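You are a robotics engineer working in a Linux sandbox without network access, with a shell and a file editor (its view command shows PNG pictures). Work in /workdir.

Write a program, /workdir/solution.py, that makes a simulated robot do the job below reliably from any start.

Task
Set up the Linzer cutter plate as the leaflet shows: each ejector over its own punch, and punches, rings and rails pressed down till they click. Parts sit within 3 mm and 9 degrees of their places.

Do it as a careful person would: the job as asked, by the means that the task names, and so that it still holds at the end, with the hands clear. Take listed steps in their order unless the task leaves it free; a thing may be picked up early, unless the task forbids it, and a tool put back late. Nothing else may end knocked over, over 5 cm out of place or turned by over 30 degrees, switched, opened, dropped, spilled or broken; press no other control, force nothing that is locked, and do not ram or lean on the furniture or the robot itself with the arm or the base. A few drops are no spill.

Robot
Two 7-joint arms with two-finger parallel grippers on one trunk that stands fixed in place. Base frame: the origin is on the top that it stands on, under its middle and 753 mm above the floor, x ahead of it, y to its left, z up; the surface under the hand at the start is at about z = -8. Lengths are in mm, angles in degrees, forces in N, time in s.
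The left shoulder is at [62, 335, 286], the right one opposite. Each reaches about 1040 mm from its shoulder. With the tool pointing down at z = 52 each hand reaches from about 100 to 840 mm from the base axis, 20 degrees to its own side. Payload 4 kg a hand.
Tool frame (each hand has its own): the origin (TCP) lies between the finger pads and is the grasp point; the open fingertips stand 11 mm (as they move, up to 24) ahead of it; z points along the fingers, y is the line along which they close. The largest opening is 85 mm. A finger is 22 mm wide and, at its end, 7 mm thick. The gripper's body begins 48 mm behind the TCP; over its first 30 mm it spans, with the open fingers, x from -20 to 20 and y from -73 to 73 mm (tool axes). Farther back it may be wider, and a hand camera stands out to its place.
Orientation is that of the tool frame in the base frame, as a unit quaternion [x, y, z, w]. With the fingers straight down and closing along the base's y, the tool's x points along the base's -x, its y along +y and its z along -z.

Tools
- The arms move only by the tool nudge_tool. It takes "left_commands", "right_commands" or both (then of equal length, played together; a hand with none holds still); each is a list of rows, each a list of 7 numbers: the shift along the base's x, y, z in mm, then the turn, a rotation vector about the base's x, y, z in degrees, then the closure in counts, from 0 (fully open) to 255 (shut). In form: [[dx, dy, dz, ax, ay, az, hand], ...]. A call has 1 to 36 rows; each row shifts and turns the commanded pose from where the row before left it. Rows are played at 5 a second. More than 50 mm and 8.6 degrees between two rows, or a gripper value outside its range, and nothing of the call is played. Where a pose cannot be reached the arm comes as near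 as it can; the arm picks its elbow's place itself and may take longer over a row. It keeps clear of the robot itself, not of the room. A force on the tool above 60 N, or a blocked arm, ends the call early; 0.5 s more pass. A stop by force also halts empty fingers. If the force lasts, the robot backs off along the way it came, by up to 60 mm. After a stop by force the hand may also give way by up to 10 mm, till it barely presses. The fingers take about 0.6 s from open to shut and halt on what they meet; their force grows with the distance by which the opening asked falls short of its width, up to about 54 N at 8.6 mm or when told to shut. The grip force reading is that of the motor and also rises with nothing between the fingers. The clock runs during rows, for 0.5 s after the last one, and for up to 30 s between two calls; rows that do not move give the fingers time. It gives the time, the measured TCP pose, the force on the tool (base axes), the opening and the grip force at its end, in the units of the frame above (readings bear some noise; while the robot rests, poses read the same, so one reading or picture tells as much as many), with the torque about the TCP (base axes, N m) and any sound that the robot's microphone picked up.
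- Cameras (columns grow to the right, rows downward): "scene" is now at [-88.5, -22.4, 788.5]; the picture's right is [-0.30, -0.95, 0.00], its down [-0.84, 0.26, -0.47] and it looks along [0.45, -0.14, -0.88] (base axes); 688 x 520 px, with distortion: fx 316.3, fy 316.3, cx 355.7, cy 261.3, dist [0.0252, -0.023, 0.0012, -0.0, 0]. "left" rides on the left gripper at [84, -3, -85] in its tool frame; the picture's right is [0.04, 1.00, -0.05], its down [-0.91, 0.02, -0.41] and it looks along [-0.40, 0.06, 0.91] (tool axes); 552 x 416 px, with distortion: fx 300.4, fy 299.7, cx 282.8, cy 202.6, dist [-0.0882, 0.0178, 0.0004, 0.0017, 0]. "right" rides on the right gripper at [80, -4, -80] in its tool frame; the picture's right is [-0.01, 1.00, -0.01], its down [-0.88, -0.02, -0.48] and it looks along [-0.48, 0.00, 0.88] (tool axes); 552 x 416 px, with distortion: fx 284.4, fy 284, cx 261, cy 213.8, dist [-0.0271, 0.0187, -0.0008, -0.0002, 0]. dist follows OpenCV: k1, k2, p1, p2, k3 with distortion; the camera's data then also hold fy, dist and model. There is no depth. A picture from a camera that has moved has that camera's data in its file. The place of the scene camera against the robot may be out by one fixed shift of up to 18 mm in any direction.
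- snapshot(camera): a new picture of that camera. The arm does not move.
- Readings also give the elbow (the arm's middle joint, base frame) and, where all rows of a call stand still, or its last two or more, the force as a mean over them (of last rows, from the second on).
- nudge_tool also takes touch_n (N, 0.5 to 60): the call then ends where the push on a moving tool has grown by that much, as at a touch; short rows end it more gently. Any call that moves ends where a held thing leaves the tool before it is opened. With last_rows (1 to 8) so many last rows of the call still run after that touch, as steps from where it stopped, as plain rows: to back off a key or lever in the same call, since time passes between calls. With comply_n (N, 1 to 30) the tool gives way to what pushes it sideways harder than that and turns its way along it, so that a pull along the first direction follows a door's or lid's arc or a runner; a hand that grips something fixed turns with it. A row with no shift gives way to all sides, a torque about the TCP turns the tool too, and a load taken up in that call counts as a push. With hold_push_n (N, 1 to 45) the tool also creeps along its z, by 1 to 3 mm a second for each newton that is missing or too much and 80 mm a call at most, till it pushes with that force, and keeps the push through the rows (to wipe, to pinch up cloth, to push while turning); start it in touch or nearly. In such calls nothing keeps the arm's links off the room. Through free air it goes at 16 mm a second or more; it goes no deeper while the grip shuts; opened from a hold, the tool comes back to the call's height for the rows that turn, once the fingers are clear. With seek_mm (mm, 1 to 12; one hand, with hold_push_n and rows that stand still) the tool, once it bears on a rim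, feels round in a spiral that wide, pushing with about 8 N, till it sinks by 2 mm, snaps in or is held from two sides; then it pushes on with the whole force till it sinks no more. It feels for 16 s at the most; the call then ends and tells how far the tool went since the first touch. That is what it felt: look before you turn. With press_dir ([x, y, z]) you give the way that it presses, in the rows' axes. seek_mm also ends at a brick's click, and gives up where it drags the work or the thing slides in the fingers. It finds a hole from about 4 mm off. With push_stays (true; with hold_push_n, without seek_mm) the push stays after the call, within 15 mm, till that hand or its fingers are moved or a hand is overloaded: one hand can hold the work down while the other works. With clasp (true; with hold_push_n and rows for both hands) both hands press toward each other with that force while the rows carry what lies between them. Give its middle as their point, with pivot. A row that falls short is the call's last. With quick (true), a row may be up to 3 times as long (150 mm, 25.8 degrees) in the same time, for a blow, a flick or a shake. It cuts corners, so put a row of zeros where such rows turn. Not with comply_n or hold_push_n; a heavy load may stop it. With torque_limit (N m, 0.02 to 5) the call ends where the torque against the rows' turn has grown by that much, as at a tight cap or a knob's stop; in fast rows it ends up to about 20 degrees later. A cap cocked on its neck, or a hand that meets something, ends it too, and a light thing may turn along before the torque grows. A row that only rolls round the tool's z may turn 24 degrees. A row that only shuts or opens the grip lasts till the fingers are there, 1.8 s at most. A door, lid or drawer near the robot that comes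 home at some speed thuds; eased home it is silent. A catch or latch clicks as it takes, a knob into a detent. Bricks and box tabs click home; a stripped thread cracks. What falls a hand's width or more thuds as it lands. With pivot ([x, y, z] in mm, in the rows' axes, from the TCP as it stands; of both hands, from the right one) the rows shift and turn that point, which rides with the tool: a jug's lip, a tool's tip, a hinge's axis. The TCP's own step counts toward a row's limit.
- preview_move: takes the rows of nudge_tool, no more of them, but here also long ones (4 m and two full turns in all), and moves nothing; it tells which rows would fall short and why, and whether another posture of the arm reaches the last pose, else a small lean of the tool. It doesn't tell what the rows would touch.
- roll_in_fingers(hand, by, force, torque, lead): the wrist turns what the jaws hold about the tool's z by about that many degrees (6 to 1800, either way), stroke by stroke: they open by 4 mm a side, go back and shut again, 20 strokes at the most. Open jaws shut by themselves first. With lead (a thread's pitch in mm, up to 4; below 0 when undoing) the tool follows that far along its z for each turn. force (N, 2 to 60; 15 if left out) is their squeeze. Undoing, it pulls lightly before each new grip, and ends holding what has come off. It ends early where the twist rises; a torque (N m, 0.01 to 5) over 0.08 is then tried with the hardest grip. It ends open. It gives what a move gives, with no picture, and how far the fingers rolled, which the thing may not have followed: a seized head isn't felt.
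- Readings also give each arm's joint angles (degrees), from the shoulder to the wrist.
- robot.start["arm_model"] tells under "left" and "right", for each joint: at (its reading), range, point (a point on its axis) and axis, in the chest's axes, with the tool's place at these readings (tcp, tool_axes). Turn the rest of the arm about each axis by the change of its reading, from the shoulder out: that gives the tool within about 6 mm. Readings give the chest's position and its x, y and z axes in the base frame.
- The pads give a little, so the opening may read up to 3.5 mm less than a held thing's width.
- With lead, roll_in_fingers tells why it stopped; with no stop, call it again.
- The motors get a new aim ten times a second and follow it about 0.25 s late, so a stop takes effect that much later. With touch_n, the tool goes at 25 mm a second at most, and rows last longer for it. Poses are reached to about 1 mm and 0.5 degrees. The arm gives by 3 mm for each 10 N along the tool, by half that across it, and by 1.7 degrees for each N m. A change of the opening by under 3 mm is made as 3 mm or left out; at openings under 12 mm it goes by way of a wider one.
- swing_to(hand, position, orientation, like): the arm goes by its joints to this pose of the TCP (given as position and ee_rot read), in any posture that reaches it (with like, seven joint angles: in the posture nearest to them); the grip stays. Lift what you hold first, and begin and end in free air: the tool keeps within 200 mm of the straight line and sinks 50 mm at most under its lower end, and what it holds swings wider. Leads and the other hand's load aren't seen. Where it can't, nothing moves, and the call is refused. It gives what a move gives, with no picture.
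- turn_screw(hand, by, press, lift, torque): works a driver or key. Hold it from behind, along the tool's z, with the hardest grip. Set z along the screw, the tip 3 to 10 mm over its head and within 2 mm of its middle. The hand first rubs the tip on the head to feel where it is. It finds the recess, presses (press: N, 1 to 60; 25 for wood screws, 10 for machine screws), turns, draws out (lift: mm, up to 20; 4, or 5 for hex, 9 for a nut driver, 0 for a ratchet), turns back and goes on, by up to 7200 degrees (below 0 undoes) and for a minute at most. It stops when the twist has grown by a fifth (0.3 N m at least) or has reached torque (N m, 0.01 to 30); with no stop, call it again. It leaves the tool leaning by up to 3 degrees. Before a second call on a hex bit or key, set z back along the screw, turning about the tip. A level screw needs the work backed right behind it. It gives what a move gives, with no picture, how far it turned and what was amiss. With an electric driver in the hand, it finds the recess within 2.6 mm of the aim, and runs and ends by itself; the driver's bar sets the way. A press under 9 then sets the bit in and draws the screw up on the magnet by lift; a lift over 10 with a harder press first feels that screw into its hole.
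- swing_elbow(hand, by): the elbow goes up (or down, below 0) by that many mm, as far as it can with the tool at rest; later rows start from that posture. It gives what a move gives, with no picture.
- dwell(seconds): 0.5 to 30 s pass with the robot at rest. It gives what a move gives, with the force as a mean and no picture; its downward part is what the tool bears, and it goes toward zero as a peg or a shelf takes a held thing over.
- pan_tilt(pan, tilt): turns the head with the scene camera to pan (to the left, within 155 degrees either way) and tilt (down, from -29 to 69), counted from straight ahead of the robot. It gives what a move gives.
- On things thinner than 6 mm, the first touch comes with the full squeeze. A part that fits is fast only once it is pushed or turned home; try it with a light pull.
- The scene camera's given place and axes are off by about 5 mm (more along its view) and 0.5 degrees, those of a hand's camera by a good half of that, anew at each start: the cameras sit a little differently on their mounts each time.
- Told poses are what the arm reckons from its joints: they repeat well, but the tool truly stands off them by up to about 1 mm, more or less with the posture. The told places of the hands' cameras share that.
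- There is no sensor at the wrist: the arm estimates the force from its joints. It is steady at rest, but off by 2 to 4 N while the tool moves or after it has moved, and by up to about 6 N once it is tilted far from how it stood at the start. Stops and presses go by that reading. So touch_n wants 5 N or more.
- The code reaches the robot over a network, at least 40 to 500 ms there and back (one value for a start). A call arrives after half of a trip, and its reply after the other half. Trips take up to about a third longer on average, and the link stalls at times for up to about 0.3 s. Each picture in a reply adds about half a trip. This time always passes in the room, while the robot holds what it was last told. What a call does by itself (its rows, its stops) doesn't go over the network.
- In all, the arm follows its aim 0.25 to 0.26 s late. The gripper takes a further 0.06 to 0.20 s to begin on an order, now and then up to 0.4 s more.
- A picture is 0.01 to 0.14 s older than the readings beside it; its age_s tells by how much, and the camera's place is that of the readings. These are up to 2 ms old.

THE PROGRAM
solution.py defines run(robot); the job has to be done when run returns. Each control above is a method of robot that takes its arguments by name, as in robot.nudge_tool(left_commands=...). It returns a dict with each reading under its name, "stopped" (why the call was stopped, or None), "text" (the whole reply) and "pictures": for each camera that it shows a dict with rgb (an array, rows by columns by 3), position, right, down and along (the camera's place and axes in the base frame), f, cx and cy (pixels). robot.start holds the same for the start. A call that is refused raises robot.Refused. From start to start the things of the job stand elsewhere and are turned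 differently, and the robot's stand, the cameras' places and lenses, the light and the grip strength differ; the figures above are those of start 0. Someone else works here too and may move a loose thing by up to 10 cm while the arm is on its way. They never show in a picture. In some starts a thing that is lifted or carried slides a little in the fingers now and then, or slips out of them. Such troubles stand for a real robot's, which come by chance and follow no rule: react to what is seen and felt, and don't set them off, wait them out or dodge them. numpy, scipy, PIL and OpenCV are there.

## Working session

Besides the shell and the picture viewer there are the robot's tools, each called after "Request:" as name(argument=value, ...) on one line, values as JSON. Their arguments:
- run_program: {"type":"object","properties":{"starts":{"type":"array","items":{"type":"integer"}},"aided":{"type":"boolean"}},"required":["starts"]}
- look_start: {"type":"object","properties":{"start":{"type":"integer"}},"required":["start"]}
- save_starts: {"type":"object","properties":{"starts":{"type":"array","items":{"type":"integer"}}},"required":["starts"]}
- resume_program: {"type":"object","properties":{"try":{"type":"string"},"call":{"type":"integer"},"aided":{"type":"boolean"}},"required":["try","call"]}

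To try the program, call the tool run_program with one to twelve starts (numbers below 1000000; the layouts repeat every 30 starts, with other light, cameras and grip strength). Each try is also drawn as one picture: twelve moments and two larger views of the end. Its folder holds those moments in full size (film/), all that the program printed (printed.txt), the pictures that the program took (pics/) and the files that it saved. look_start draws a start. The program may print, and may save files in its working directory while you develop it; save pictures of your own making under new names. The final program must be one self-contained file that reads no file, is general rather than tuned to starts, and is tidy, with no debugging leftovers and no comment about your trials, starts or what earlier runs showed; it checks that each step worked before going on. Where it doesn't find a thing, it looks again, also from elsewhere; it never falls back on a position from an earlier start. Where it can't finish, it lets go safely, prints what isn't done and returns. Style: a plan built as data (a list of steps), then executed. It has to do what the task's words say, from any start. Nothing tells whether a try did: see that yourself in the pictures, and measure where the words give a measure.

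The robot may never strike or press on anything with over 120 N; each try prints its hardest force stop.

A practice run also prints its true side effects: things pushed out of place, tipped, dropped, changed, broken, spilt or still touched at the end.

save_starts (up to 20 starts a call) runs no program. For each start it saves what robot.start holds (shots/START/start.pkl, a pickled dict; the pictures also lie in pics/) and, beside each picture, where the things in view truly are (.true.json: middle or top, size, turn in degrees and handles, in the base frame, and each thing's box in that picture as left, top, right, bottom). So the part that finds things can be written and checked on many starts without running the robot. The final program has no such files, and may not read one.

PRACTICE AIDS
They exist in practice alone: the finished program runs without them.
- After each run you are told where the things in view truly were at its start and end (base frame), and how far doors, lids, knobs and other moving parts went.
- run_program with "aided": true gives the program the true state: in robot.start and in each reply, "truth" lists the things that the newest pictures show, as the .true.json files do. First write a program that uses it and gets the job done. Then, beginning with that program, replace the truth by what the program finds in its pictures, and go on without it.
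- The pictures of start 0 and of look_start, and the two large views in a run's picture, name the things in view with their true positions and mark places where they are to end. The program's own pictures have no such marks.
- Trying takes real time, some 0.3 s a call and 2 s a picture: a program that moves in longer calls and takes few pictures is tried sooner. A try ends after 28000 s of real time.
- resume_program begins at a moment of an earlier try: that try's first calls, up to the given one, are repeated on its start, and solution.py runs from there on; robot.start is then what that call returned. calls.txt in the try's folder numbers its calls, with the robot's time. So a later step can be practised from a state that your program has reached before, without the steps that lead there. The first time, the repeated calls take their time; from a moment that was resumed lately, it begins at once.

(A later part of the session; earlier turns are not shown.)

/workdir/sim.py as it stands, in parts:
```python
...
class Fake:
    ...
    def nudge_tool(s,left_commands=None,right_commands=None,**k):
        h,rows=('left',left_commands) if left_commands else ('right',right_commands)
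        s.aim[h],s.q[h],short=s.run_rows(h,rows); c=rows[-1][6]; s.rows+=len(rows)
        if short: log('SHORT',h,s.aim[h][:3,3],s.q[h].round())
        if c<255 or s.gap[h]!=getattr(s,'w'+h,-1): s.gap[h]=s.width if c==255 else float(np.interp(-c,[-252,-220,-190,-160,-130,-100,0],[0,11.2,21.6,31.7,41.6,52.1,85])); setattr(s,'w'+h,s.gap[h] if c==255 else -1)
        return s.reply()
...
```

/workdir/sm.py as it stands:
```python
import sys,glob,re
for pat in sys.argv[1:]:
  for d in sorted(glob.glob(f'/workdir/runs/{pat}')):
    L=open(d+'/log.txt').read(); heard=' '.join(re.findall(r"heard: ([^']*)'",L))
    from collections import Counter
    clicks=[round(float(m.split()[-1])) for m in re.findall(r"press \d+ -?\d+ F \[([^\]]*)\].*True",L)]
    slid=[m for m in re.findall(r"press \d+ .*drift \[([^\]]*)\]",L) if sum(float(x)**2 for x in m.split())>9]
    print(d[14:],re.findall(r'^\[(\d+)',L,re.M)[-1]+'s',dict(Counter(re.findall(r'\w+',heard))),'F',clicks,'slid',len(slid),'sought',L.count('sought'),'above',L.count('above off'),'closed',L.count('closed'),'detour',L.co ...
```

Request:
run_program(starts=[165,167,169,170,173,174,175,176,178,186])

```text
start 165: the program ran to its end; ended at 1074 s after 665 calls; force stops 0; side effects: none; picture: runs/023_start165/film.png
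truly, at the start (base frame, mm): star ejector middle [264.0, 213.0, 18.0], turned 28.0 degrees; heart ejector middle [411.0, 380.0, 18.0], turned 11.0 degrees; diamond ejector middle [336.0, 302.0, 18.0], turned -141.0 degrees; star punch middle [392.0, 296.0, 26.0], turned 143.0 degrees; fluted ring middle [319.0, -242.0, 26.0], turned 94.0 degrees; heart punch middle [352.0, 154.0, 23.0], turned -3.0 degrees; fluted ring middle [199.0, -232.0, 20.0], turned -106.0 degrees; diamond punch middle [193.0, 217.0, 21.0], turned -20.0 degrees; fluted ring middle [513.0, -343.0, 21.0], turned -24.0 degrees; roller rail middle [360.0, -340.0, 26.0], turned 53.0 degrees; roller rail middle [250.0, -380.0, 20.0], turned 58.0 degrees; cutter plate leaflet middle [591.0, 8.0, 135.0], turned -81.0 degrees; cutter plate middle [342.0, -30.0, 13.0], turned -83.0 degrees; green towel middle [357.0, -616.0, 24.0], its own corners [[387.0, -572.0, 2.0], [258.0, -671.0, 26.0], [369.0, -556.0, 0.0], [499.0, -576.0, 3.0]], 16% lying open; ring board middle [361.0, -340.0, 4.0], turned -87.0 degrees; punch board middle [288.0, 267.0, 4.0], turned -85.0 degrees
truly, at the end (base frame, mm): star ejector middle [334.0, 44.0, 26.0], turned -83.0 degrees; heart ejector middle [344.0, -32.0, 26.0], turned -83.0 degrees; diamond ejector middle [353.0, -108.0, 26.0], turned 97.0 degrees; star punch middle [334.0, 44.0, 28.0], turned 61.0 degrees; fluted ring middle [334.0, 43.0, 28.0], turned 38.0 degrees; heart punch middle [343.0, -32.0, 28.0], turned -84.0 degrees; fluted ring middle [344.0, -32.0, 28.0], turned -53.0 degrees; diamond punch middle [353.0, -108.0, 28.0], turned -81.0 degrees; fluted ring middle [353.0, -108.0, 28.0], turned -113.0 degrees; roller rail middle [403.0, -25.0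, 28.0], turned 97.0 degrees; roller rail middle [284.0, -40.0, 28.0], turned -83.0 degrees; green towel middle [357.0, -616.0, 24.0], its own corners [[387.0, -572.0, 2.0], [258.0, -671.0, 26.0], [369.0, -556.0, 0.0], [499.0, -576.0, 3.0]], 16% lying open; punch board middle [288.0, 267.0, 4.0], turned -85.0 degrees; ring board middle [361.0, -340.0, 4.0], turned -87.0 degrees
Trying again: the diamond punch has moved.
Trying again: the ring does not click there.
done 11

start 167: the program ran to its end; ended at 1107 s after 729 calls; force stops 0; side effects: none; picture: runs/023_start167/film.png
truly, at the start (base frame, mm): star ejector middle [167.0, 386.0, 11.0], turned -78.0 degrees; heart ejector middle [453.0, 401.0, 16.0], turned -131.0 degrees; diamond ejector middle [341.0, 338.0, 16.0], turned -51.0 degrees; star punch middle [374.0, 220.0, 23.0], turned -104.0 degrees; fluted ring middle [314.0, -162.0, 23.0], turned -180.0 degrees; heart punch middle [214.0, -82.0, 8.0], turned -12.0 degrees; fluted ring middle [247.0, -15.0, 11.0], turned 19.0 degrees; diamond punch middle [260.0, 477.0, 11.0], turned 95.0 degrees; fluted ring middle [314.0, -435.0, 11.0], turned -1.0 degrees; roller rail middle [402.0, -249.0, 18.0], turned 79.0 degrees; roller rail middle [459.0, -357.0, 18.0], turned 77.0 degrees; cutter plate leaflet middle [616.0, 19.0, 134.0], turned -89.0 degrees; ring board middle [377.0, -259.0, 3.0], turned -89.0 degrees; punch board middle [323.0, 314.0, 3.0], turned -87.0 degrees; cutter plate middle [373.0, 16.0, 11.0], turned -89.0 degrees; green towel middle [326.0, -568.0, 23.0], its own corners [[361.0, -527.0, 1.0], [222.0, -612.0, 24.0], [345.0, -510.0, -1.0], [472.0, -543.0, 2.0]], 16% lying open
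truly, at the end (base frame, mm): star ejector middle [372.0, 90.0, 23.0], turned -162.0 degrees; heart ejector middle [374.0, 16.0, 23.0], turned -90.0 degrees; diamond ejector middle [374.0, -58.0, 23.0], turned -88.0 degrees; star punch middle [371.0, 90.0, 25.0], turned 127.0 degrees; fluted ring middle [372.0, 90.0, 25.0], turned -149.0 degrees; heart punch middle [373.0, 16.0, 25.0], turned -90.0 degrees; fluted ring middle [373.0, 16.0, 25.0], turned -60.0 degrees; diamond punch middle [374.0, -58.0, 25.0], turned 91.0 degrees; fluted ring middle [374.0, -58.0, 25.0], turned -59.0 degrees; roller rail middle [315.0, 15.0, 25.0], turned -89.0 degrees; roller rail middle [431.0, 17.0, 25.0], turned -89.0 degrees; green towel middle [326.0, -568.0, 23.0], its own corners [[361.0, -527.0, 1.0], [222.0, -612.0, 24.0], [345.0, -510.0, -1.0], [472.0, -543.0, 2.0]], 16% lying open; punch board middle [323.0, 314.0, 3.0], turned -87.0 degrees
Trying again: the diamond punch slipped out.
Trying again: the star ejector slipped out.
Trying again: the ring does not click there.
done 11

start 169: the program ran to its end; ended at 1091 s after 673 calls; force stops 1, the hardest at 67 N; side effects: none; picture: runs/023_start169/film.png
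truly, at the start (base frame, mm): star ejector middle [272.0, 384.0, 19.0], turned -161.0 degrees; heart ejector middle [369.0, 321.0, 19.0], turned -59.0 degrees; diamond ejector middle [189.0, 249.0, 19.0], turned -23.0 degrees; star punch middle [202.0, 313.0, 26.0], turned -120.0 degrees; fluted ring middle [264.0, -184.0, 26.0], turned -72.0 degrees; heart punch middle [202.0, -94.0, 11.0], turned 44.0 degrees; fluted ring middle [177.0, -382.0, 20.0], turned -152.0 degrees; diamond punch middle [195.0, 76.0, 10.0], turned -140.0 degrees; fluted ring middle [207.0, -247.0, 26.0], turned 47.0 degrees; roller rail middle [335.0, -281.0, 26.0], turned 102.0 degrees; roller rail middle [396.0, -279.0, 26.0], turned 116.0 degrees; cutter plate leaflet middle [589.0, 20.0, 138.0], turned -88.0 degrees; ring board middle [319.0, -284.0, 6.0], turned -78.0 degrees; cutter plate middle [345.0, 27.0, 14.0], turned -87.0 degrees; green towel middle [316.0, -559.0, 26.0], its own corners [[350.0, -517.0, 4.0], [213.0, -606.0, 27.0], [333.0, -500.0, 2.0], [461.0, -529.0, 5.0]], 16% lying open; punch board middle [332.0, 312.0, 6.0], turned -95.0 degrees
truly, at the end (base frame, mm): star ejector middle [341.0, 100.0, 26.0], turned -160.0 degrees; heart ejector middle [345.0, 27.0, 26.0], turned -87.0 degrees; diamond ejector middle [348.0, -45.0, 26.0], turned -87.0 degrees; star punch middle [342.0, 99.0, 28.0], turned -159.0 degrees; fluted ring middle [341.0, 99.0, 28.0], turned -148.0 degrees; heart punch middle [344.0, 27.0, 28.0], turned -89.0 degrees; fluted ring middle [345.0, 27.0, 28.0], turned 93.0 degrees; diamond punch middle [348.0, -45.0, 28.0], turned -87.0 degrees; fluted ring middle [348.0, -45.0, 28.0], turned -58.0 degrees; roller rail middle [288.0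, 25.0, 28.0], turned 93.0 degrees; roller rail middle [401.0, 30.0, 28.0], turned 92.0 degrees; green towel middle [316.0, -559.0, 26.0], its own corners [[350.0, -517.0, 4.0], [213.0, -606.0, 27.0], [333.0, -500.0, 2.0], [461.0, -529.0, 5.0]], 16% lying open; punch board middle [314.0, 326.0, 6.0], turned -90.0 degrees
Trying again: the right hand did not get there.
Trying again: what seemed the star ejector is the diamond ejector.
Trying again: what seemed the star ejector is the diamond ejector.
Trying again: the ring does not click there.
done 11

start 170: the program ran to its end; ended at 878 s after 579 calls; force stops 0; side effects: none; picture: runs/023_start170/film.png
truly, at the start (base frame, mm): star ejector middle [413.0, 351.0, 11.0], turned 87.0 degrees; heart ejector middle [478.0, 292.0, 11.0], turned 53.0 degrees; diamond ejector middle [324.0, 253.0, 11.0], turned 136.0 degrees; star punch middle [382.0, 505.0, 6.0], turned -130.0 degrees; fluted ring middle [300.0, -148.0, 19.0], turned 57.0 degrees; heart punch middle [249.0, 121.0, 3.0], turned 25.0 degrees; fluted ring middle [294.0, -300.0, 19.0], turned -163.0 degrees; diamond punch middle [312.0, 323.0, 15.0], turned -102.0 degrees; fluted ring middle [206.0, -310.0, 13.0], turned 59.0 degrees; roller rail middle [384.0, -231.0, 19.0], turned -97.0 degrees; roller rail middle [433.0, -272.0, 13.0], turned -89.0 degrees; cutter plate leaflet middle [621.0, 51.0, 126.0], turned -94.0 degrees; ring board middle [353.0, -230.0, -3.0], turned -85.0 degrees; cutter plate middle [379.0, 66.0, 5.0], turned -94.0 degrees; green towel middle [288.0, -513.0, 17.0], its own corners [[326.0, -474.0, -6.0], [181.0, -549.0, 18.0], [311.0, -456.0, -8.0], [436.0, -499.0, -4.0]], 16% lying open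; punch board middle [396.0, 341.0, -3.0], turned -94.0 degrees
truly, at the end (base frame, mm): star ejector middle [384.0, 144.0, 19.0], turned -22.0 degrees; heart ejector middle [379.0, 66.0, 19.0], turned -94.0 degrees; diamond ejector middle [375.0, -12.0, 19.0], turned 86.0 degrees; star punch middle [383.0, 144.0, 21.0], turned 122.0 degrees; fluted ring middle [384.0, 144.0, 21.0], turned 56.0 degrees; heart punch middle [379.0, 66.0, 21.0], turned -94.0 degrees; fluted ring middle [379.0, 66.0, 21.0], turned -123.0 degrees; diamond punch middle [375.0, -12.0, 21.0], turned -92.0 degrees; fluted ring middle [375.0, -12.0, 21.0], turned -33.0 degrees; roller rail middle [318.0, 70.0, 21.0], turned -94.0 degrees; roller rail middle [440.0, 63.0, 21.0], turned 87.0 degrees; green towel middle [288.0, -513.0, 17.0], its own corners [[326.0, -474.0, -6.0], [181.0, -549.0, 18.0], [311.0, -456.0, -8.0], [436.0, -499.0, -4.0]], 16% lying open; punch board middle [396.0, 341.0, -3.0], turned -94.0 degrees
done 11

start 173: the program ran to its end; ended at 914 s after 611 calls; force stops 0; side effects: none; picture: runs/023_start173/film.png
truly, at the start (base frame, mm): star ejector middle [360.0, 348.0, 10.0], turned 163.0 degrees; heart ejector middle [445.0, 312.0, 10.0], turned 155.0 degrees; diamond ejector middle [241.0, 356.0, 10.0], turned -80.0 degrees; star punch middle [270.0, 489.0, 5.0], turned 156.0 degrees; fluted ring middle [241.0, -136.0, 17.0], turned -170.0 degrees; heart punch middle [351.0, 217.0, 14.0], turned 179.0 degrees; fluted ring middle [256.0, -391.0, 5.0], turned 124.0 degrees; diamond punch middle [402.0, 444.0, 13.0], turned -102.0 degrees; fluted ring middle [184.0, -97.0, 11.0], turned 102.0 degrees; roller rail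 middle [304.0, -269.0, 12.0], turned -89.0 degrees; roller rail middle [459.0, -284.0, 11.0], turned -169.0 degrees; cutter plate leaflet middle [569.0, 39.0, 126.0], turned -90.0 degrees; ring board middle [326.0, -236.0, -3.0], turned -90.0 degrees; cutter plate middle [326.0, 39.0, 5.0], turned -90.0 degrees; punch board middle [316.0, 321.0, -3.0], turned -90.0 degrees
truly, at the end (base frame, mm): star ejector middle [326.0, 109.0, 17.0], turned 125.0 degrees; heart ejector middle [326.0, 39.0, 17.0], turned -90.0 degrees; diamond ejector middle [326.0, -30.0, 17.0], turned -91.0 degrees; star punch middle [325.0, 109.0, 19.0], turned 54.0 degrees; fluted ring middle [326.0, 108.0, 19.0], turned 180.0 degrees; heart punch middle [325.0, 39.0, 19.0], turned -91.0 degrees; fluted ring middle [326.0, 39.0, 19.0], turned 120.0 degrees; diamond punch middle [326.0, -30.0, 19.0], turned -89.0 degrees; fluted ring middle [326.0, -30.0, 19.0], turned 30.0 degrees; roller rail middle [272.0, 39.0, 19.0], turned -90.0 degrees; roller rail middle [380.0, 39.0, 19.0], turned -90.0 degrees; green towel middle [271.0, -545.0, 18.0], its own corners [[307.0, -504.0, -4.0], [167.0, -587.0, 19.0], [291.0, -487.0, -6.0], [417.0, -521.0, -3.0]], 16% lying open; punch board middle [318.0, 323.0, -3.0], turned -90.0 degrees
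Trying again: the rail slipped out.
done 11

start 174: the program ran to its end; ended at 1039 s after 711 calls; force stops 0; side effects: none; picture: runs/023_start174/film.png
truly, at the start (base frame, mm): star ejector middle [399.0, 92.0, 17.0], turned -141.0 degrees; heart ejector middle [231.0, -46.0, 4.0], turned 57.0 degrees; diamond ejector middle [495.0, 176.0, 17.0], turned 11.0 degrees; star punch middle [436.0, 275.0, 11.0], turned -143.0 degrees; fluted ring middle [244.0, -361.0, 23.0], turned -119.0 degrees; heart punch middle [210.0, -128.0, 8.0], turned 161.0 degrees; fluted ring middle [238.0, -586.0, 11.0], turned 114.0 degrees; diamond punch middle [248.0, 120.0, 19.0], turned 79.0 degrees; fluted ring middle [465.0, -421.0, 11.0], turned 174.0 degrees; roller rail middle [282.0, -433.0, 23.0], turned -122.0 degrees; roller rail middle [380.0, -442.0, 23.0], turned -103.0 degrees; green towel middle [218.0, -739.0, 23.0], its own corners [[258.0, -702.0, 0.0], [110.0, -771.0, 24.0], [243.0, -683.0, -2.0], [366.0, -731.0, 2.0]], 16% lying open; punch board middle [361.0, 103.0, 3.0], turned -96.0 degrees; cutter plate leaflet middle [571.0, -188.0, 122.0], turned -96.0 degrees; cutter plate middle [331.0, -164.0, 10.0], turned -96.0 degrees; ring board middle [281.0, -432.0, 3.0], turned -99.0 degrees
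truly, at the end (base frame, mm): star ejector middle [335.0, -90.0, 22.0], turned -168.0 degrees; heart ejector middle [327.0, -162.0, 22.0], turned -96.0 degrees; diamond ejector middle [320.0, -233.0, 22.0], turned -96.0 degrees; star punch middle [333.0, -91.0, 24.0], turned 120.0 degrees; fluted ring middle [334.0, -91.0, 24.0], turned -127.0 degrees; heart punch middle [326.0, -162.0, 24.0], turned -96.0 degrees; fluted ring middle [327.0, -162.0, 24.0], turned 54.0 degrees; diamond punch middle [319.0, -233.0, 24.0], turned -96.0 degrees; fluted ring middle [319.0, -233.0, 24.0], turned 144.0 degrees; roller rail middle [271.0, -156.0, 24.0], turned -96.0 degrees; roller rail middle [382.0, -168.0, 24.0], turned -96.0 degrees; green towel middle [218.0, -739.0, 23.0], its own corners [[258.0, -702.0, 0.0], [110.0, -771.0, 24.0], [243.0, -683.0, -2.0], [366.0, -731.0, 2.0]], 16% lying open; punch board middle [360.0, 104.0, 3.0], turned -97.0 degrees; ring board middle [281.0, -432.0, 3.0], turned -99.0 degrees
Trying again: the star punch is not where it was.
Trying again: the ring does not click there.
Trying again: the ring does not click there.
Trying again: the ring does not click there.
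done 11

start 175: the program ran to its end; ended at 863 s after 620 calls; force stops 0; side effects: none; picture: runs/023_start175/film.png
truly, at the start (base frame, mm): star ejector middle [206.0, 184.0, 3.0], turned 22.0 degrees; heart ejector middle [350.0, 415.0, 12.0], turned 56.0 degrees; diamond ejector middle [363.0, 284.0, 15.0], turned -3.0 degrees; star punch middle [279.0, 203.0, 22.0], turned -94.0 degrees; fluted ring middle [282.0, -237.0, 22.0], turned 26.0 degrees; heart punch middle [214.0, 104.0, 7.0], turned 35.0 degrees; fluted ring middle [195.0, -121.0, 10.0], turned 133.0 degrees; diamond punch middle [468.0, 54.0, 6.0], turned -86.0 degrees; fluted ring middle [509.0, -318.0, 10.0], turned 90.0 degrees; roller rail middle [344.0, -337.0, 16.0], turned 89.0 degrees; roller rail middle [425.0, -307.0, 22.0], turned 113.0 degrees; cutter plate leaflet middle [631.0, -28.0, 128.0], turned -91.0 degrees; ring board middle [344.0, -323.0, 2.0], turned -92.0 degrees; cutter plate middle [371.0, -29.0, 10.0], turned -91.0 degrees; green towel middle [304.0, -612.0, 22.0], its own corners [[341.0, -572.0, 0.0], [199.0, -653.0, 23.0], [325.0, -554.0, -2.0], [451.0, -591.0, 1.0]], 16% lying open; punch board middle [370.0, 270.0, 2.0], turned -87.0 degrees
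truly, at the end (base frame, mm): star ejector middle [372.0, 44.0, 22.0], turned -19.0 degrees; heart ejector middle [370.0, -29.0, 22.0], turned -90.0 degrees; diamond ejector middle [369.0, -102.0, 22.0], turned -91.0 degrees; star punch middle [373.0, 43.0, 24.0], turned -91.0 degrees; fluted ring middle [372.0, 43.0, 24.0], turned -2.0 degrees; heart punch middle [370.0, -29.0, 24.0], turned -92.0 degrees; fluted ring middle [371.0, -29.0, 24.0], turned 149.0 degrees; diamond punch middle [369.0, -102.0, 24.0], turned -90.0 degrees; fluted ring middle [369.0, -102.0, 24.0], turned 59.0 degrees; roller rail middle [427.0, -30.0, 24.0], turned 89.0 degrees; roller rail middle [314.0, -28.0, 24.0], turned 89.0 degrees; green towel middle [304.0, -612.0, 22.0], its own corners [[341.0, -572.0, 0.0], [199.0, -653.0, 23.0], [325.0, -554.0, -2.0], [451.0, -591.0, 1.0]], 16% lying open; punch board middle [367.0, 273.0, 2.0], turned -87.0 degrees; ring board middle [344.0, -323.0, 2.0], turned -92.0 degrees
done 11

start 176: the program ran to its end; ended at 1126 s after 589 calls; force stops 0; side effects: none; picture: runs/023_start176/film.png
truly, at the start (base frame, mm): star ejector middle [304.0, 376.0, 13.0], turned -102.0 degrees; heart ejector middle [299.0, 477.0, 9.0], turned -23.0 degrees; diamond ejector middle [241.0, 254.0, 13.0], turned 144.0 degrees; star punch middle [247.0, 435.0, 20.0], turned 86.0 degrees; fluted ring middle [220.0, -162.0, 20.0], turned -34.0 degrees; heart punch middle [469.0, 416.0, 6.0], turned 68.0 degrees; fluted ring middle [173.0, -326.0, 20.0], turned -142.0 degrees; diamond punch middle [171.0, 361.0, 16.0], turned 140.0 degrees; fluted ring middle [285.0, -414.0, 9.0], turned -135.0 degrees; roller rail middle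 [343.0, -243.0, 20.0], turned 72.0 degrees; roller rail middle [455.0, -249.0, 12.0], turned 42.0 degrees; cutter plate leaflet middle [563.0, 66.0, 127.0], turned -87.0 degrees; cutter plate middle [304.0, 33.0, 8.0], turned -88.0 degrees; ring board middle [303.0, -246.0, 0.0], turned -96.0 degrees; green towel middle [270.0, -552.0, 20.0], its own corners [[304.0, -510.0, -2.0], [167.0, -598.0, 22.0], [288.0, -493.0, -4.0], [416.0, -523.0, -1.0]], 16% lying open; punch board middle [287.0, 337.0, 0.0], turned -87.0 degrees
truly, at the end (base frame, mm): star ejector middle [301.0, 108.0, 21.0], turned -88.0 degrees; heart ejector middle [304.0, 34.0, 21.0], turned -89.0 degrees; diamond ejector middle [306.0, -41.0, 21.0], turned 92.0 degrees; star punch middle [301.0, 109.0, 23.0], turned -17.0 degrees; fluted ring middle [301.0, 108.0, 23.0], turned -88.0 degrees; heart punch middle [303.0, 34.0, 23.0], turned -88.0 degrees; fluted ring middle [304.0, 34.0, 23.0], turned 122.0 degrees; diamond punch middle [306.0, -40.0, 23.0], turned 92.0 degrees; fluted ring middle [306.0, -40.0, 23.0], turned -178.0 degrees; roller rail middle [245.0, 32.0, 23.0], turned 92.0 degrees; roller rail middle [362.0, 36.0, 23.0], turned 92.0 degrees; green towel middle [270.0, -552.0, 20.0], its own corners [[304.0, -510.0, -2.0], [167.0, -598.0, 22.0], [288.0, -493.0, -4.0], [416.0, -523.0, -1.0]], 16% lying open; punch board middle [291.0, 335.0, 0.0], turned -87.0 degrees
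Trying again: the ring does not click there.
done 11

start 178: the program ran to its end; ended at 1086 s after 655 calls; force stops 1, the hardest at 72 N; side effects: none; picture: runs/023_start178/film.png
truly, at the start (base frame, mm): star ejector middle [215.0, 280.0, 16.0], turned 150.0 degrees; heart ejector middle [396.0, 420.0, 16.0], turned -60.0 degrees; diamond ejector middle [305.0, 308.0, 16.0], turned -129.0 degrees; star punch middle [299.0, 503.0, 12.0], turned 81.0 degrees; fluted ring middle [275.0, -165.0, 23.0], turned 137.0 degrees; heart punch middle [193.0, 415.0, 20.0], turned -137.0 degrees; fluted ring middle [402.0, -154.0, 23.0], turned 94.0 degrees; diamond punch middle [327.0, 416.0, 19.0], turned -121.0 degrees; fluted ring middle [193.0, -94.0, 12.0], turned 112.0 degrees; roller rail middle [376.0, -257.0, 23.0], turned -168.0 degrees; roller rail middle [512.0, -252.0, 16.0], turned -156.0 degrees; cutter plate leaflet middle [579.0, 71.0, 132.0], turned -86.0 degrees; ring board middle [358.0, -242.0, 4.0], turned -81.0 degrees; punch board middle [290.0, 340.0, 4.0], turned -84.0 degrees; cutter plate middle [347.0, 63.0, 11.0], turned -84.0 degrees; green towel middle [343.0, -531.0, 24.0], its own corners [[374.0, -486.0, 2.0], [243.0, -585.0, 25.0], [356.0, -471.0, 0.0], [485.0, -491.0, 3.0]], 16% lying open
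truly, at the end (base frame, mm): star ejector middle [340.0, 133.0, 23.0], turned 133.0 degrees; heart ejector middle [347.0, 64.0, 23.0], turned -83.0 degrees; diamond ejector middle [354.0, -6.0, 23.0], turned -85.0 degrees; star punch middle [340.0, 134.0, 25.0], turned -12.0 degrees; fluted ring middle [354.0, -6.0, 25.0], turned 156.0 degrees; heart punch middle [347.0, 63.0, 25.0], turned -83.0 degrees; fluted ring middle [347.0, 64.0, 25.0], turned 65.0 degrees; diamond punch middle [354.0, -6.0, 25.0], turned -84.0 degrees; fluted ring middle [340.0, 133.0, 25.0], turned 65.0 degrees; roller rail middle [402.0, 69.0, 25.0], turned -84.0 degrees; roller rail middle [292.0, 58.0, 25.0], turned -84.0 degrees; green towel middle [343.0, -531.0, 24.0], its own corners [[374.0, -486.0, 2.0], [243.0, -585.0, 25.0], [356.0, -471.0, 0.0], [485.0, -491.0, 3.0]], 16% lying open; punch board middle [290.0, 340.0, 4.0], turned -84.0 degrees
Trying again: the right hand did not get there.
Trying again: the diamond punch is not where it was.
done 11

start 186: the program ran to its end; ended at 905 s after 599 calls; force stops 0; side effects: none; picture: runs/023_start186/film.png
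truly, at the start (base frame, mm): star ejector middle [253.0, 363.0, 18.0], turned 107.0 degrees; heart ejector middle [243.0, 297.0, 18.0], turned -29.0 degrees; diamond ejector middle [362.0, 332.0, 18.0], turned -111.0 degrees; star punch middle [441.0, 323.0, 25.0], turned 102.0 degrees; fluted ring middle [275.0, -130.0, 25.0], turned 30.0 degrees; heart punch middle [475.0, 413.0, 22.0], turned 9.0 degrees; fluted ring middle [252.0, -224.0, 25.0], turned 73.0 degrees; diamond punch middle [419.0, 275.0, 21.0], turned -66.0 degrees; fluted ring middle [180.0, -293.0, 13.0], turned 127.0 degrees; roller rail middle [372.0, -218.0, 25.0], turned 63.0 degrees; roller rail middle [463.0, -261.0, 20.0], turned 110.0 degrees; cutter plate leaflet middle [610.0, 71.0, 137.0], turned -93.0 degrees; ring board middle [344.0, -211.0, 4.0], turned -87.0 degrees; cutter plate middle [364.0, 75.0, 12.0], turned -92.0 degrees; punch board middle [366.0, 348.0, 4.0], turned -99.0 degrees; green towel middle [288.0, -506.0, 24.0], its own corners [[325.0, -467.0, 2.0], [181.0, -545.0, 26.0], [309.0, -449.0, 0.0], [434.0, -488.0, 3.0]], 16% lying open
truly, at the end (base frame, mm): star ejector middle [367.0, 150.0, 25.0], turned 123.0 degrees; heart ejector middle [363.0, 75.0, 25.0], turned -92.0 degrees; diamond ejector middle [361.0, 0.0, 25.0], turned -92.0 degrees; star punch middle [367.0, 151.0, 27.0], turned -21.0 degrees; fluted ring middle [366.0, 150.0, 27.0], turned 57.0 degrees; heart punch middle [363.0, 75.0, 27.0], turned -91.0 degrees; fluted ring middle [364.0, 75.0, 27.0], turned 118.0 degrees; diamond punch middle [361.0, 0.0, 27.0], turned 85.0 degrees; fluted ring middle [361.0, 0.0, 27.0], turned 28.0 degrees; roller rail middle [305.0, 77.0, 27.0],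 turned 88.0 degrees; roller rail middle [422.0, 73.0, 27.0], turned 88.0 degrees; green towel middle [288.0, -506.0, 24.0], its own corners [[325.0, -467.0, 2.0], [181.0, -545.0, 26.0], [309.0, -449.0, 0.0], [434.0, -488.0, 3.0]], 16% lying open; punch board middle [367.0, 349.0, 4.0], turned -99.0 degrees
Trying again: neither hand can get at the heart punch.
Trying again: neither hand can get at the heart punch.
Trying again: neither hand can get at the heart punch.
Trying again: what seemed the heart punch is the diamond punch.
done 11
```

```bash
cd /workdir; python3 sm.py '023*'; for r in 169 178; do echo == $r; grep -n -B9 -A6 'did not get there' runs/023_start$r/log.txt | cut -c1-330; done
```

```text
023_start165 1733s {'snap': 8} F [34, 36, 41, 21, 10, 21, 21, 42] slid 0 sought 3 above 13 closed 15 detour 1 joints 4 refused 0 limit 0 blocked 1
023_start167 1674s {'snap': 8} F [20, 19, 22, 22, 27, 31, 40, 38] slid 0 sought 0 above 12 closed 19 detour 0 joints 9 refused 0 limit 0 blocked 0
023_start169 1638s {'snap': 8} F [22, 18, 22, 21, 9, 6, 10] slid 0 sought 3 above 13 closed 15 detour 3 joints 7 refused 0 limit 1 blocked 3
023_start170 1492s {'snap': 8} F [41, 36, 40, 41, 46, 40, 20, 9] slid 0 sought 0 above 11 closed 14 detour 0 joints 7 refused 0 limit 0 blocked 0
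023_start173 1468s {'snap': 8} F [19, 21, 20, 39, 30, 28, 20, 22] slid 1 sought 0 above 11 closed 16 detour 0 joints 3 refused 0 limit 0 blocked 0
023_start174 1802s {'snap': 8} F [36, 31, 42, 31, 30, 35, 9, 20] slid 0 sought 3 above 14 closed 16 detour 0 joints 10 refused 0 limit 0 blocked 0
023_start175 1445s {'snap': 8} F [22, 10, 32, 24, 34, 22, 21] slid 0 sought 1 above 11 closed 15 detour 0 joints 4 refused 0 limit 0 blocked 0
023_start176 1714s {'snap': 8} F [20, 20, 19, 35, 34, 31, 22, 10] slid 0 sought 0 above 12 closed 15 detour 0 joints 3 refused 0 limit 0 blocked 0
023_start178 1707s {'snap': 9, 'pop': 1} F [21, 19, 30, 21, 34, 40, 20, 28] slid 1 sought 1 above 11 closed 15 detour 2 joints 8 refused 0 limit 1 blocked 2
023_start186 1521s {'snap': 8} F [22, 11, 10, 9, 10, 28, 25] slid 0 sought 1 above 11 closed 14 detour 0 joints 4 refused 0 limit 0 blocked 0
== 169
174-[910 v42] detour
175-[918 v42] travel right [ 378.5  -582.99  262.83] 38 [-30.  12.   0. 103.  13.  60. -30.] [16. -0. 19.  0. -5. -1.  5.] 1.0
176-[927 v42] travel right [258.08 367.98 101.04] 41 [ 65.  50. -20.  94. 119.  20.  64.] [ -6.   2. -10.  -0.  -2.   6.   8.] 4.0
177-[929 v43] inspect star ejector right {'star ejector': (0.46, 2.48), 'heart ejector': (0.38, 2.23), 'diamond ejector': (0.37, 2.21)} moved [-0.13 -1.5  -0.75] [0.77, 0.11]
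178-[930 v43] grip star ejector tilt 0 seat right cost 5.6 w 41.5 open 55.5 z [-0.1   0.14 -0.98] x [-0.61  0.78  0.17] goal [342.  99.  17.]
179-[930 v43] blocked right [257. 368. 103.] [278. 375.  80.] [ 60.  53. -30.  93. 116.  26.  71.] [69. 70. -0. 27. -9. 77. 60.] ('limbs', False, 22, 'margin', 14, [40, 8, -27, -7, 8, 40, 40]) ('limbs', False, 22, 'margin', 14, [40, 16, 6, 18, 31, 40])
180-[930 v43] detour
181-[940 v43]   reply right nudge_tool 10 {} 448.1 [482.1, -763.6, 574.7] F [-1.3, 2.8, 0.1] gap 85.2 ['stopped in row 10 (right hand): the force on the tool passed its limit at 67 N (the readings are from after th']
182-[940 v43] travel right [ 427.39 -818.73  606.35] 45 [-30.  12.   0. 103. 116.  60.  71.] [ 22.  -4.  19.   5.  -1. -14.  -1.] 9.0
183:[940 v43] TROUBLE the right hand did not get there
184-[941 v43] grip star ejector tilt 0 seat right cost 4.2 w 41.5 open 55.5 z [-0.1   0.14 -0.98] x [ 0.61 -0.78 -0.17] goal [342.  99.  17.]
185-[951 v43] travel right [291.16 343.33  90.65] 42 [71. 73. -0. 20.  0. 88. 37.] [ -3.   3. -27.  -5.  26.   4.  -3.] 4.0
186-[956 v44] travel right [258.41 403.53  99.52] 25 [  71.   66.   -0.   36.  -10.   66. -140.] [ -3.   1. -12.  -2.  12.   1.  -5.] 1.0
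187-[958 v45] inspect star ejector right {'star ejector': (0.23, 1.8), 'heart ejector': (0.27, 1.92), 'diamond ejector': (0.31, 2.07)} moved [-15.04   6.07  -0.35] [0.32, 0.31]
188-[958 v45] TROUBLE what seemed the star ejector is the diamond ejector
189-[959 v45] grip star ejector tilt 0 seat left cost 7.5 w 41.5 open 55.5 z [-0.47  0.15 -0.87] x [ 0.83 -0.26 -0.49] goal [342.  99.  17.]
== 178
82-[758 v24] grip heart punch tilt 90 lay right cost 22.4 w 23.6 open 37.6 z [ 0.    0.01 -1.  ] x [0.29 0.96 0.01] goal [157.  97.   9.]
83-[758 v24] blocked right [176. 109.  71.] [174.  96.  95.] [76. 46.  1. 86. -1. 64. -2.] [ 53.  30. -30. 134. 127.  20.  53.] ('limbs', True, 22, 'margin', 14, [40, 35, 40, 23, -17, -47, -41, -44, -9]) ('limbs', True, 22, 'margin', 13, [40, 35, 5, -22, -48, -58, -64, -61, -33, -9, 16])
84-[758 v24] detour
85-[764 v24] travel right [ 408.24 -525.76  256.15] 23 [-30.  12.   0. 103.  -1.  60.  -2.] [ 32.   1.  39.   1. -11.   1.  11.] 1.0
86-[772 v24] travel right [174.17  95.56  95.44] 41 [ 53.  30. -30. 134. 127.  20.  53.] [  6.  -2.   9.   0.  11.  -3. -11.] 2.0
87-[773 v25] blocked right [174.  96.  96.] [166.  89.  95.] [ 60.  29. -21. 135. 138.  17.  42.] [75. 52.  0. 74. -1. 85. -2.] ('limbs', True, 22, 'margin', 14, [17, -17, -52, -57, -61, -46, -6, 20, 37, 29]) ('limbs', True, 22, 'margin', 14, [17, -4, -25, -46, -66, -62, -72, -66, -46, 3, 38, 40])
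88-[773 v25] detour
89-[780 v25]   reply right nudge_tool 3 {} 265.9 [530.5, -725.1, 649.2] F [-4.3, 2.1, 1.4] gap 85.5 ['stopped in row 3 (right hand): the force on the tool passed its limit at 72 N (the readings are from after the']
90-[780 v25] travel right [ 487.45 -783.1   679.29] 38 [-30.  12.   0. 103. 138.  60.  42.] [30. -3. 30.  6.  4. -9. -8.] 5.0
91:[780 v25] TROUBLE the right hand did not get there
92-[782 v25] grip heart punch tilt 90 lay left cost 24.8 w 23.6 open 37.6 z [ 0.08  0.25 -0.96] x [-0.28 -0.92 -0.26] goal [157.  37.   9.]
93-[790 v25] travel right [ 183.13 -668.39  217.52] 35 [-70.  13.   0. 109.  -0.  58.   0.] [ 36.   3.  46.   1. -15.   2.  18.] 2.0
94-[794 v25] travel left [180.12  83.98  80.32] 18 [ 35.  25.   0. 143. -64.  28. -28.] [-7.  1. -9. -0.  4. -4. -5.] 1.0
95-[799 v26] travel left [156.67  91.88  80.32] 21 [ 74.  33.   0. 118.   7.  53.   8.] [-10.   1. -14.  -1.   8.   1.  -9.] 1.0
96-[800 v27] inspect heart punch left {'heart punch': (0.8, 3.47), 'diamond punch': (0.51, 2.5)} moved [ 5.09  0.85 -3.12] [0.84, 0.74]
97-[800 v27] end heart punch -0.01 0.04635866893337553
```

```bash
cd /workdir && ls runs/023_start178/film runs/023_start178/pics | head -20; grep -n 'passed its limit' -B2 -A2 runs/023_start178/calls.txt runs/023_start169/calls.txt | cut -c1-600; grep -h -E 'travel (by joints )?(left|right)' runs/02[0-3]*/log.txt runs/019*/log.txt | python3 -c "
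import sys,re,numpy as np
P=[]
for l in sys.stdin:
    m=re.search(r'(left|right) \[([^\]]*)\]',l); P.append([m[1]=='left',*map(float,m[2].split())])
P=np.array(P); np.set_printoptions(suppress=True,precision=0)
print(P[P[:,3]>300]); print(P[np.argsort(P[:,2])[:8]]); print(P[np.argsort(-P[:,2])[:5]])"; cat sim.py
```

```text
runs/023_start178/film:
00_0s.png
01_36s.png
02_71s.png
03_95s.png
04_172s.png
05_245s.png
06_349s.png
07_492s.png
08_682s.png
09_803s.png
10_939s.png
11_1086s.png

runs/023_start178/pics:
000_left.json
000_left.png
000_right.json
000_right.png
000_scene.json
[[   1.  508.  260.  307.]
 [   0.  480. -789.  672.]
 [   0.  528. -383.  325.]
 [   0.  541. -373.  339.]
 [   0.  345. -682.  307.]
 [   0.  452. -807.  640.]
 [   0.  466. -799.  656.]
 [   0.  351. -798.  442.]
 [   1.  567.  326.  685.]
 [   0.  427. -819.  606.]
 [   0.  487. -783.  679.]]
[[   0.  427. -819.  606.]
 [   0.  452. -807.  640.]
 [   0.  466. -799.  656.]
 [   0.  351. -798.  442.]
 [   0.  480. -789.  672.]
 [   0.  487. -783.  679.]
 [   0.  348. -760.  207.]
 [   0.  348. -741.  209.]]
[[  1. 240. 642. 215.]
 [  1. 240. 642. 215.]
 [  1. 240. 642. 215.]
 [  1. 240. 642. 215.]
 [  1. 240. 642. 215.]]
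"""Offline kinematic rehearsal: truth-based layout, no pictures, no contact."""
exec(open('/workdir/dev.py').read())
import io,contextlib
VERB=os.environ.get('V')
LOGS=[]
def log(*a):
    LOGS.append(' '.join(map(str,a)))
    if VERB: print(' '.join(LOGS[-1].split())[:420]); a[0]=='TROUBLE' and print('    at',[(f.name,f.lineno) for f in __import__('traceback').extract_tb(a[1].__traceback__)])
class Refused(Exception): pass
class Fake:
    Refused=Refused
    def __init__(s,k):
        s.start=pickle.load(open(f'/workdir/shots/{k}/start.pkl','rb')); s.lk={h:Linkage(s.start['arm_model'][h],np.array(s.start['chest position'])) for h in ('left','right')}
        s.q={h:np.array(s.start[h+'_joint angles']) for h in s.lk}; s.gap={h:85. for h in s.lk}; s.aim={h:s.tool(h) for h in s.lk}; s.start.update(s.reply()); s.width=0; s.rows=0; s.swings=0; s.high=[]; s.minapart=999
    def tool(s,h): return pose(*(v[0] for v in s.lk[h].forward(s.q[h][None])[:2]))
    def reply(s,text='',stopped=None):
        r=dict(text=text,stopped=stopped,clock=0)
        for h in s.lk:
            t=s.tool(h); r.update({h+'_position':t[:3,3],h+'_ee_rot':Rotation.from_matrix(t[:3,:3]).as_quat(),h+'_joint angles':s.q[h],h+'_finger_gap':s.gap[h],h+'_force':np.zeros(3),h+'_finger_force':0})
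        return r
    def apart(s,h,qs):
        o='left' if h=='right' else 'right'; return s.lk[h].apart(qs,s.lk[o].spine(s.q[o][None],True)[0]).min()
    def run_rows(s,h,rows):
        aim,q,short=s.aim[h],s.q[h],False
        for r in rows:
            aim=pose(aim[:3,3]+r[:3],turn(r[3:6])@aim[:3,:3]); n=s.lk[h].follow(q[None],aim,5)
            if len(n) and s.apart(h,n)>(118 if s.w.other(s.w.arms[h=='right']).held is None else 60): q=n[0]
            else: short=True
        return aim,q,short
    def nudge_tool(s,left_commands=None,right_commands=None,**k):
        h,rows=('left',left_commands) if left_commands else ('right',right_commands)
        s.aim[h],s.q[h],short=s.run_rows(h,rows); c=rows[-1][6]; s.rows+=len(rows)
        if short: log('SHORT',h,s.aim[h][:3,3],s.q[h].round())
        if c<255 or s.gap[h]!=getattr(s,'w'+h,-1): s.gap[h]=s.width if c==255 else float(np.interp(-c,[-252,-220,-190,-160,-130,-100,0],[0,11.2,21.6,31.7,41.6,52.1,85])); setattr(s,'w'+h,s.gap[h] if c==255 else -1)
        return s.reply()
    def preview_move(s,left_commands=None,right_commands=None):
        h,rows=('left',left_commands) if left_commands else ('right',right_commands)
        return s.reply('fall short' if s.run_rows(h,rows)[2] else '')
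    def swing_to(s,hand,position,orientation,like):
        g=qpose(position,orientation); n=s.lk[hand].follow(np.array([like]),g)
        if not len(n) or s.apart(hand,np.linspace(s.q[hand],n[0],8))<118: raise Refused('no way')
        s.q[hand],s.aim[hand]=n[0],g; s.swings+=1; return s.reply()
class NoView:
    def __init__(s,tool): s.tool=tool
    def without(s,*a): return s
Arm.look=lambda s: NoView(s.tool)
def fit(shape,views,start,*a): return start
def reconciled(v,m): return v
class Match(Thing):
    def __init__(s,shape,views,at): super().__init__('m',shape,at); s.share=s.merit=s.length=s.evidence=0.9
def _press(s,most):
    start=s.tool; s.move(s.linkage.pressing(s.posture,start,50),stride=8); log('deflect',s.side,round(s.miss(start)[0])); s.move(start); c=s.robot.w.clicks(); s.clicks+=int(c); return not c
Arm.press=_press
class Sim(Fitter):
    def clicks(s): return s.cur.kind!='ring' or norm(apply(inverse(s.plate.pose),s.cur.middle)[0:1]/s.scale-s.cur.native)<10
    def press_home(s,arm,part): s.cur=part; s.robot.width=0; super().press_home(arm,part)
    def close_on(s,arm,part,width): s.robot.width=width; super().close_on(arm,part,width)
    def check_hold(s,arm): return NoView(arm.tool)
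    def check_plate(s,v): return True
    def hollowness(s,*a): return 0
    def tell_ends(s,*a): pass
    def best_match(s,part,views,spot,reach,step,hint): m=Match(part.shape,views,hint); m.merit=3*float(part.pose is hint); return m
    def calibrate(s,*a): pass
    def route(s,arm,goal,posture):
        path,sweep=super().route(arm,goal,posture)
        if arm.held: P=np.array(path)[:,:3,3]; s.robot.high.append((round(P[:,2].max()),round(norm(np.diff(P,axis=0)).sum()),len(P)))
        return path,sweep
    def setup(s,k,rng):
        T=truth(k); N={t['name']:t for t in T}; p=N['cutter plate']; s.scale=p['size'][0]/240 if p['size'][0]>200 else p['size'][1]/240; s.floor=p['foot_top_z'][0]
        s.plate=Thing('plate',plate_shape(s.scale,list(FIGURES)),pose([*p['centre'][:2],s.floor-BEVEL],turn(Z*p['yaw']))); s.pockets=list(FIGURES)
        l=N['cutter plate leaflet']; s.leaflet=Thing('leaflet',slab(470,350,6),pose([l['centre'][0]+8,l['centre'][1],s.floor+141],turn(Z*l['yaw'])@turn(54*X)))
        s.look_round()
        s.boards=[Thing('board',slab(*t['size']),pose([*t['centre'][:2],s.floor],turn(Z*t['yaw']))) for t in T if 'board' in t['name']]
        s.clutter=[Thing("unsurveyed table", slab(400, *size, 100), pose([335, s.plate.middle[1] - 780, s.floor])) for size in ((500, 40), (445, 90))]
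        for t in T:
            a,kind=t['name'].split()[0],t['name'].split()[-1]
            if kind not in ('punch','ejector','ring','rail'): continue
            part=Part(kind,a if a in FIGURES else '',s.scale); h=np.diff(t['foot_top_z'])[0]; R=turn(Z*rng.uniform(0,360))
            if kind=='rail': R=turn(Z*t['yaw'])@turn(X*(t['tilt'] if 45<t['tilt']<135 else 0))
            elif kind=='punch' and 55<t['tilt']<125:
                hull=part.shape.outline[ConvexHull(part.shape.outline).vertices]; L=norm(np.roll(hull,-1,0)-hull); n=side_normals(hull)[rng.choice(len(L),p=L**2/(L**2).sum())]
                R=R@turn_onto(np.r_[n,0],-Z)
            elif t['tilt']>125 and kind=='punch': R=R@turn(180*X)
            elif 5<t['tilt']<175:
                b=min(s.boards,key=lambda b:norm(b.middle-t['centre'])); loc=apply(inverse(b.pose),t['centre'])[:2]; i=abs(loc).argmax()
                R=turn(np.cross(Z,b.pose[:3,i])*np.sign(loc[i])*min(t['tilt'],180-t['tilt']))@R
            if kind=='punch' and 85<t['tilt']<95: t['foot_top_z'][0]=s.floor+(s.boards[0].shape.height if t['centre'][2]-s.floor>16 else 0)
            at=pose(t['centre'],R)@pose(-part.shape.middle); part.pose=shifted(at,Z*(t['foot_top_z'][0]-apply(at,part.shape.corners)[:,2].min())) if kind!='rail' else at; s.parts.append(part)
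        for part,x in zip([p for p in s.parts if p.kind=='ring'],rng.permutation([-PITCH,0,PITCH])): part.native=x
def rehearse(k,seed=0):
    LOGS.clear(); t=time.time(); r=Fake(k%40); w=r.w=Sim(r); w.setup(k%40,np.random.default_rng(k)); done=0
    with contextlib.redirect_stdout(sys.stdout if VERB else io.StringIO()):
        for step in make_plan(w.pockets,w.scale):
            log('=====',step.part)
            if any(p.name==step.part and not p.seated for p in w.parts) and not w.fit_part(step.part,step.seats): break
            done+=1
        w.withdraw()
    from collections import Counter
    H=np.array(r.high or [[0,0,0]])
    print(k,'done',done,f'{time.time()-t:.0f}s rows',r.rows,'swings',r.swings,'detours',LOGS.count('detour'),'short',sum(l.startswith('SHORT') for l in LOGS),'carries',len(H),'high',np.sort(H[:,0])[-3:],'rows',H[:,2].sum(),'defl',max([0]+[int(l.split()[2]) for l in LOGS if l.startswith('deflect')]),dict(Counter(l[12:] for l in LOGS if l.startswith('TROUBLE') and 'click' not in l)),flush=True)
    return w
if __name__=='__main__':
    for k in sys.argv[1:]: w=rehearse(int(k))
```

View /workdir/runs/023_start178/film.png

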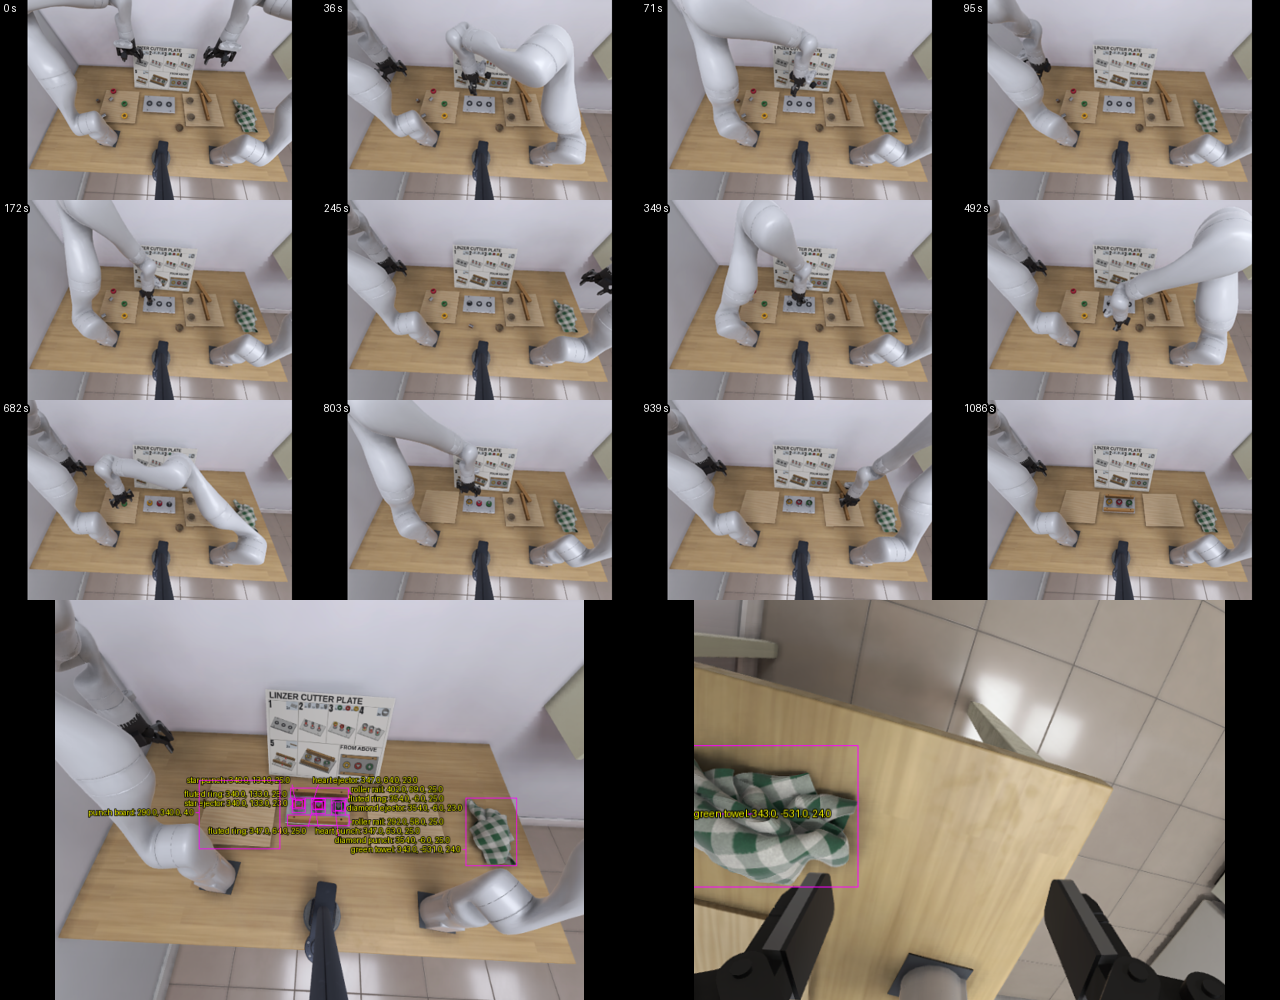

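```bash
cd /workdir && grep -H 'passed its limit' runs/0[12]*/log.txt | cut -c1-200; cat > solution.py <<'E'
def run(robot):
    robot.nudge_tool(right_commands=[[0, 20, 0, 0, 0, 0, 0]] * 5)
    for pan, tilt in ((-65, 25), (65, 25)):
        robot.pan_tilt(pan=pan, tilt=tilt)
        robot.snapshot(camera="scene")
E
```

```text
runs/018_start61/log.txt:[1053 v83]   reply left nudge_tool 1 {} 991.4 [357.9, -17.8, 65.6] F [0.6, -1.3, -2.5] gap 40.0 ['stopped in row 1 (left hand): the force on the tool passed its limit at 60 N 
runs/018_start68/log.txt:[736 v61]   reply right nudge_tool 1 {} 672.9 [334.1, -213.1, 64.8] F [-1.1, 0.3, -0.2] gap 36.7 ['stopped in row 1 (right hand): the force on the tool passed its limit at 67 
runs/020_start101/log.txt:[1075 v73]   reply right nudge_tool 1 {} 791.6 [317.7, 53.6, 52.7] F [-0.1, -1.9, 1.7] gap 34.6 ['stopped in row 1 (right hand): the force on the tool passed its limit at 60 
runs/023_start169/log.txt:[940 v43]   reply right nudge_tool 10 {} 448.1 [482.1, -763.6, 574.7] F [-1.3, 2.8, 0.1] gap 85.2 ['stopped in row 10 (right hand): the force on the tool passed its limit at 
runs/023_start178/log.txt:[780 v25]   reply right nudge_tool 3 {} 265.9 [530.5, -725.1, 649.2] F [-4.3, 2.1, 1.4] gap 85.5 ['stopped in row 3 (right hand): the force on the tool passed its limit at 72
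```

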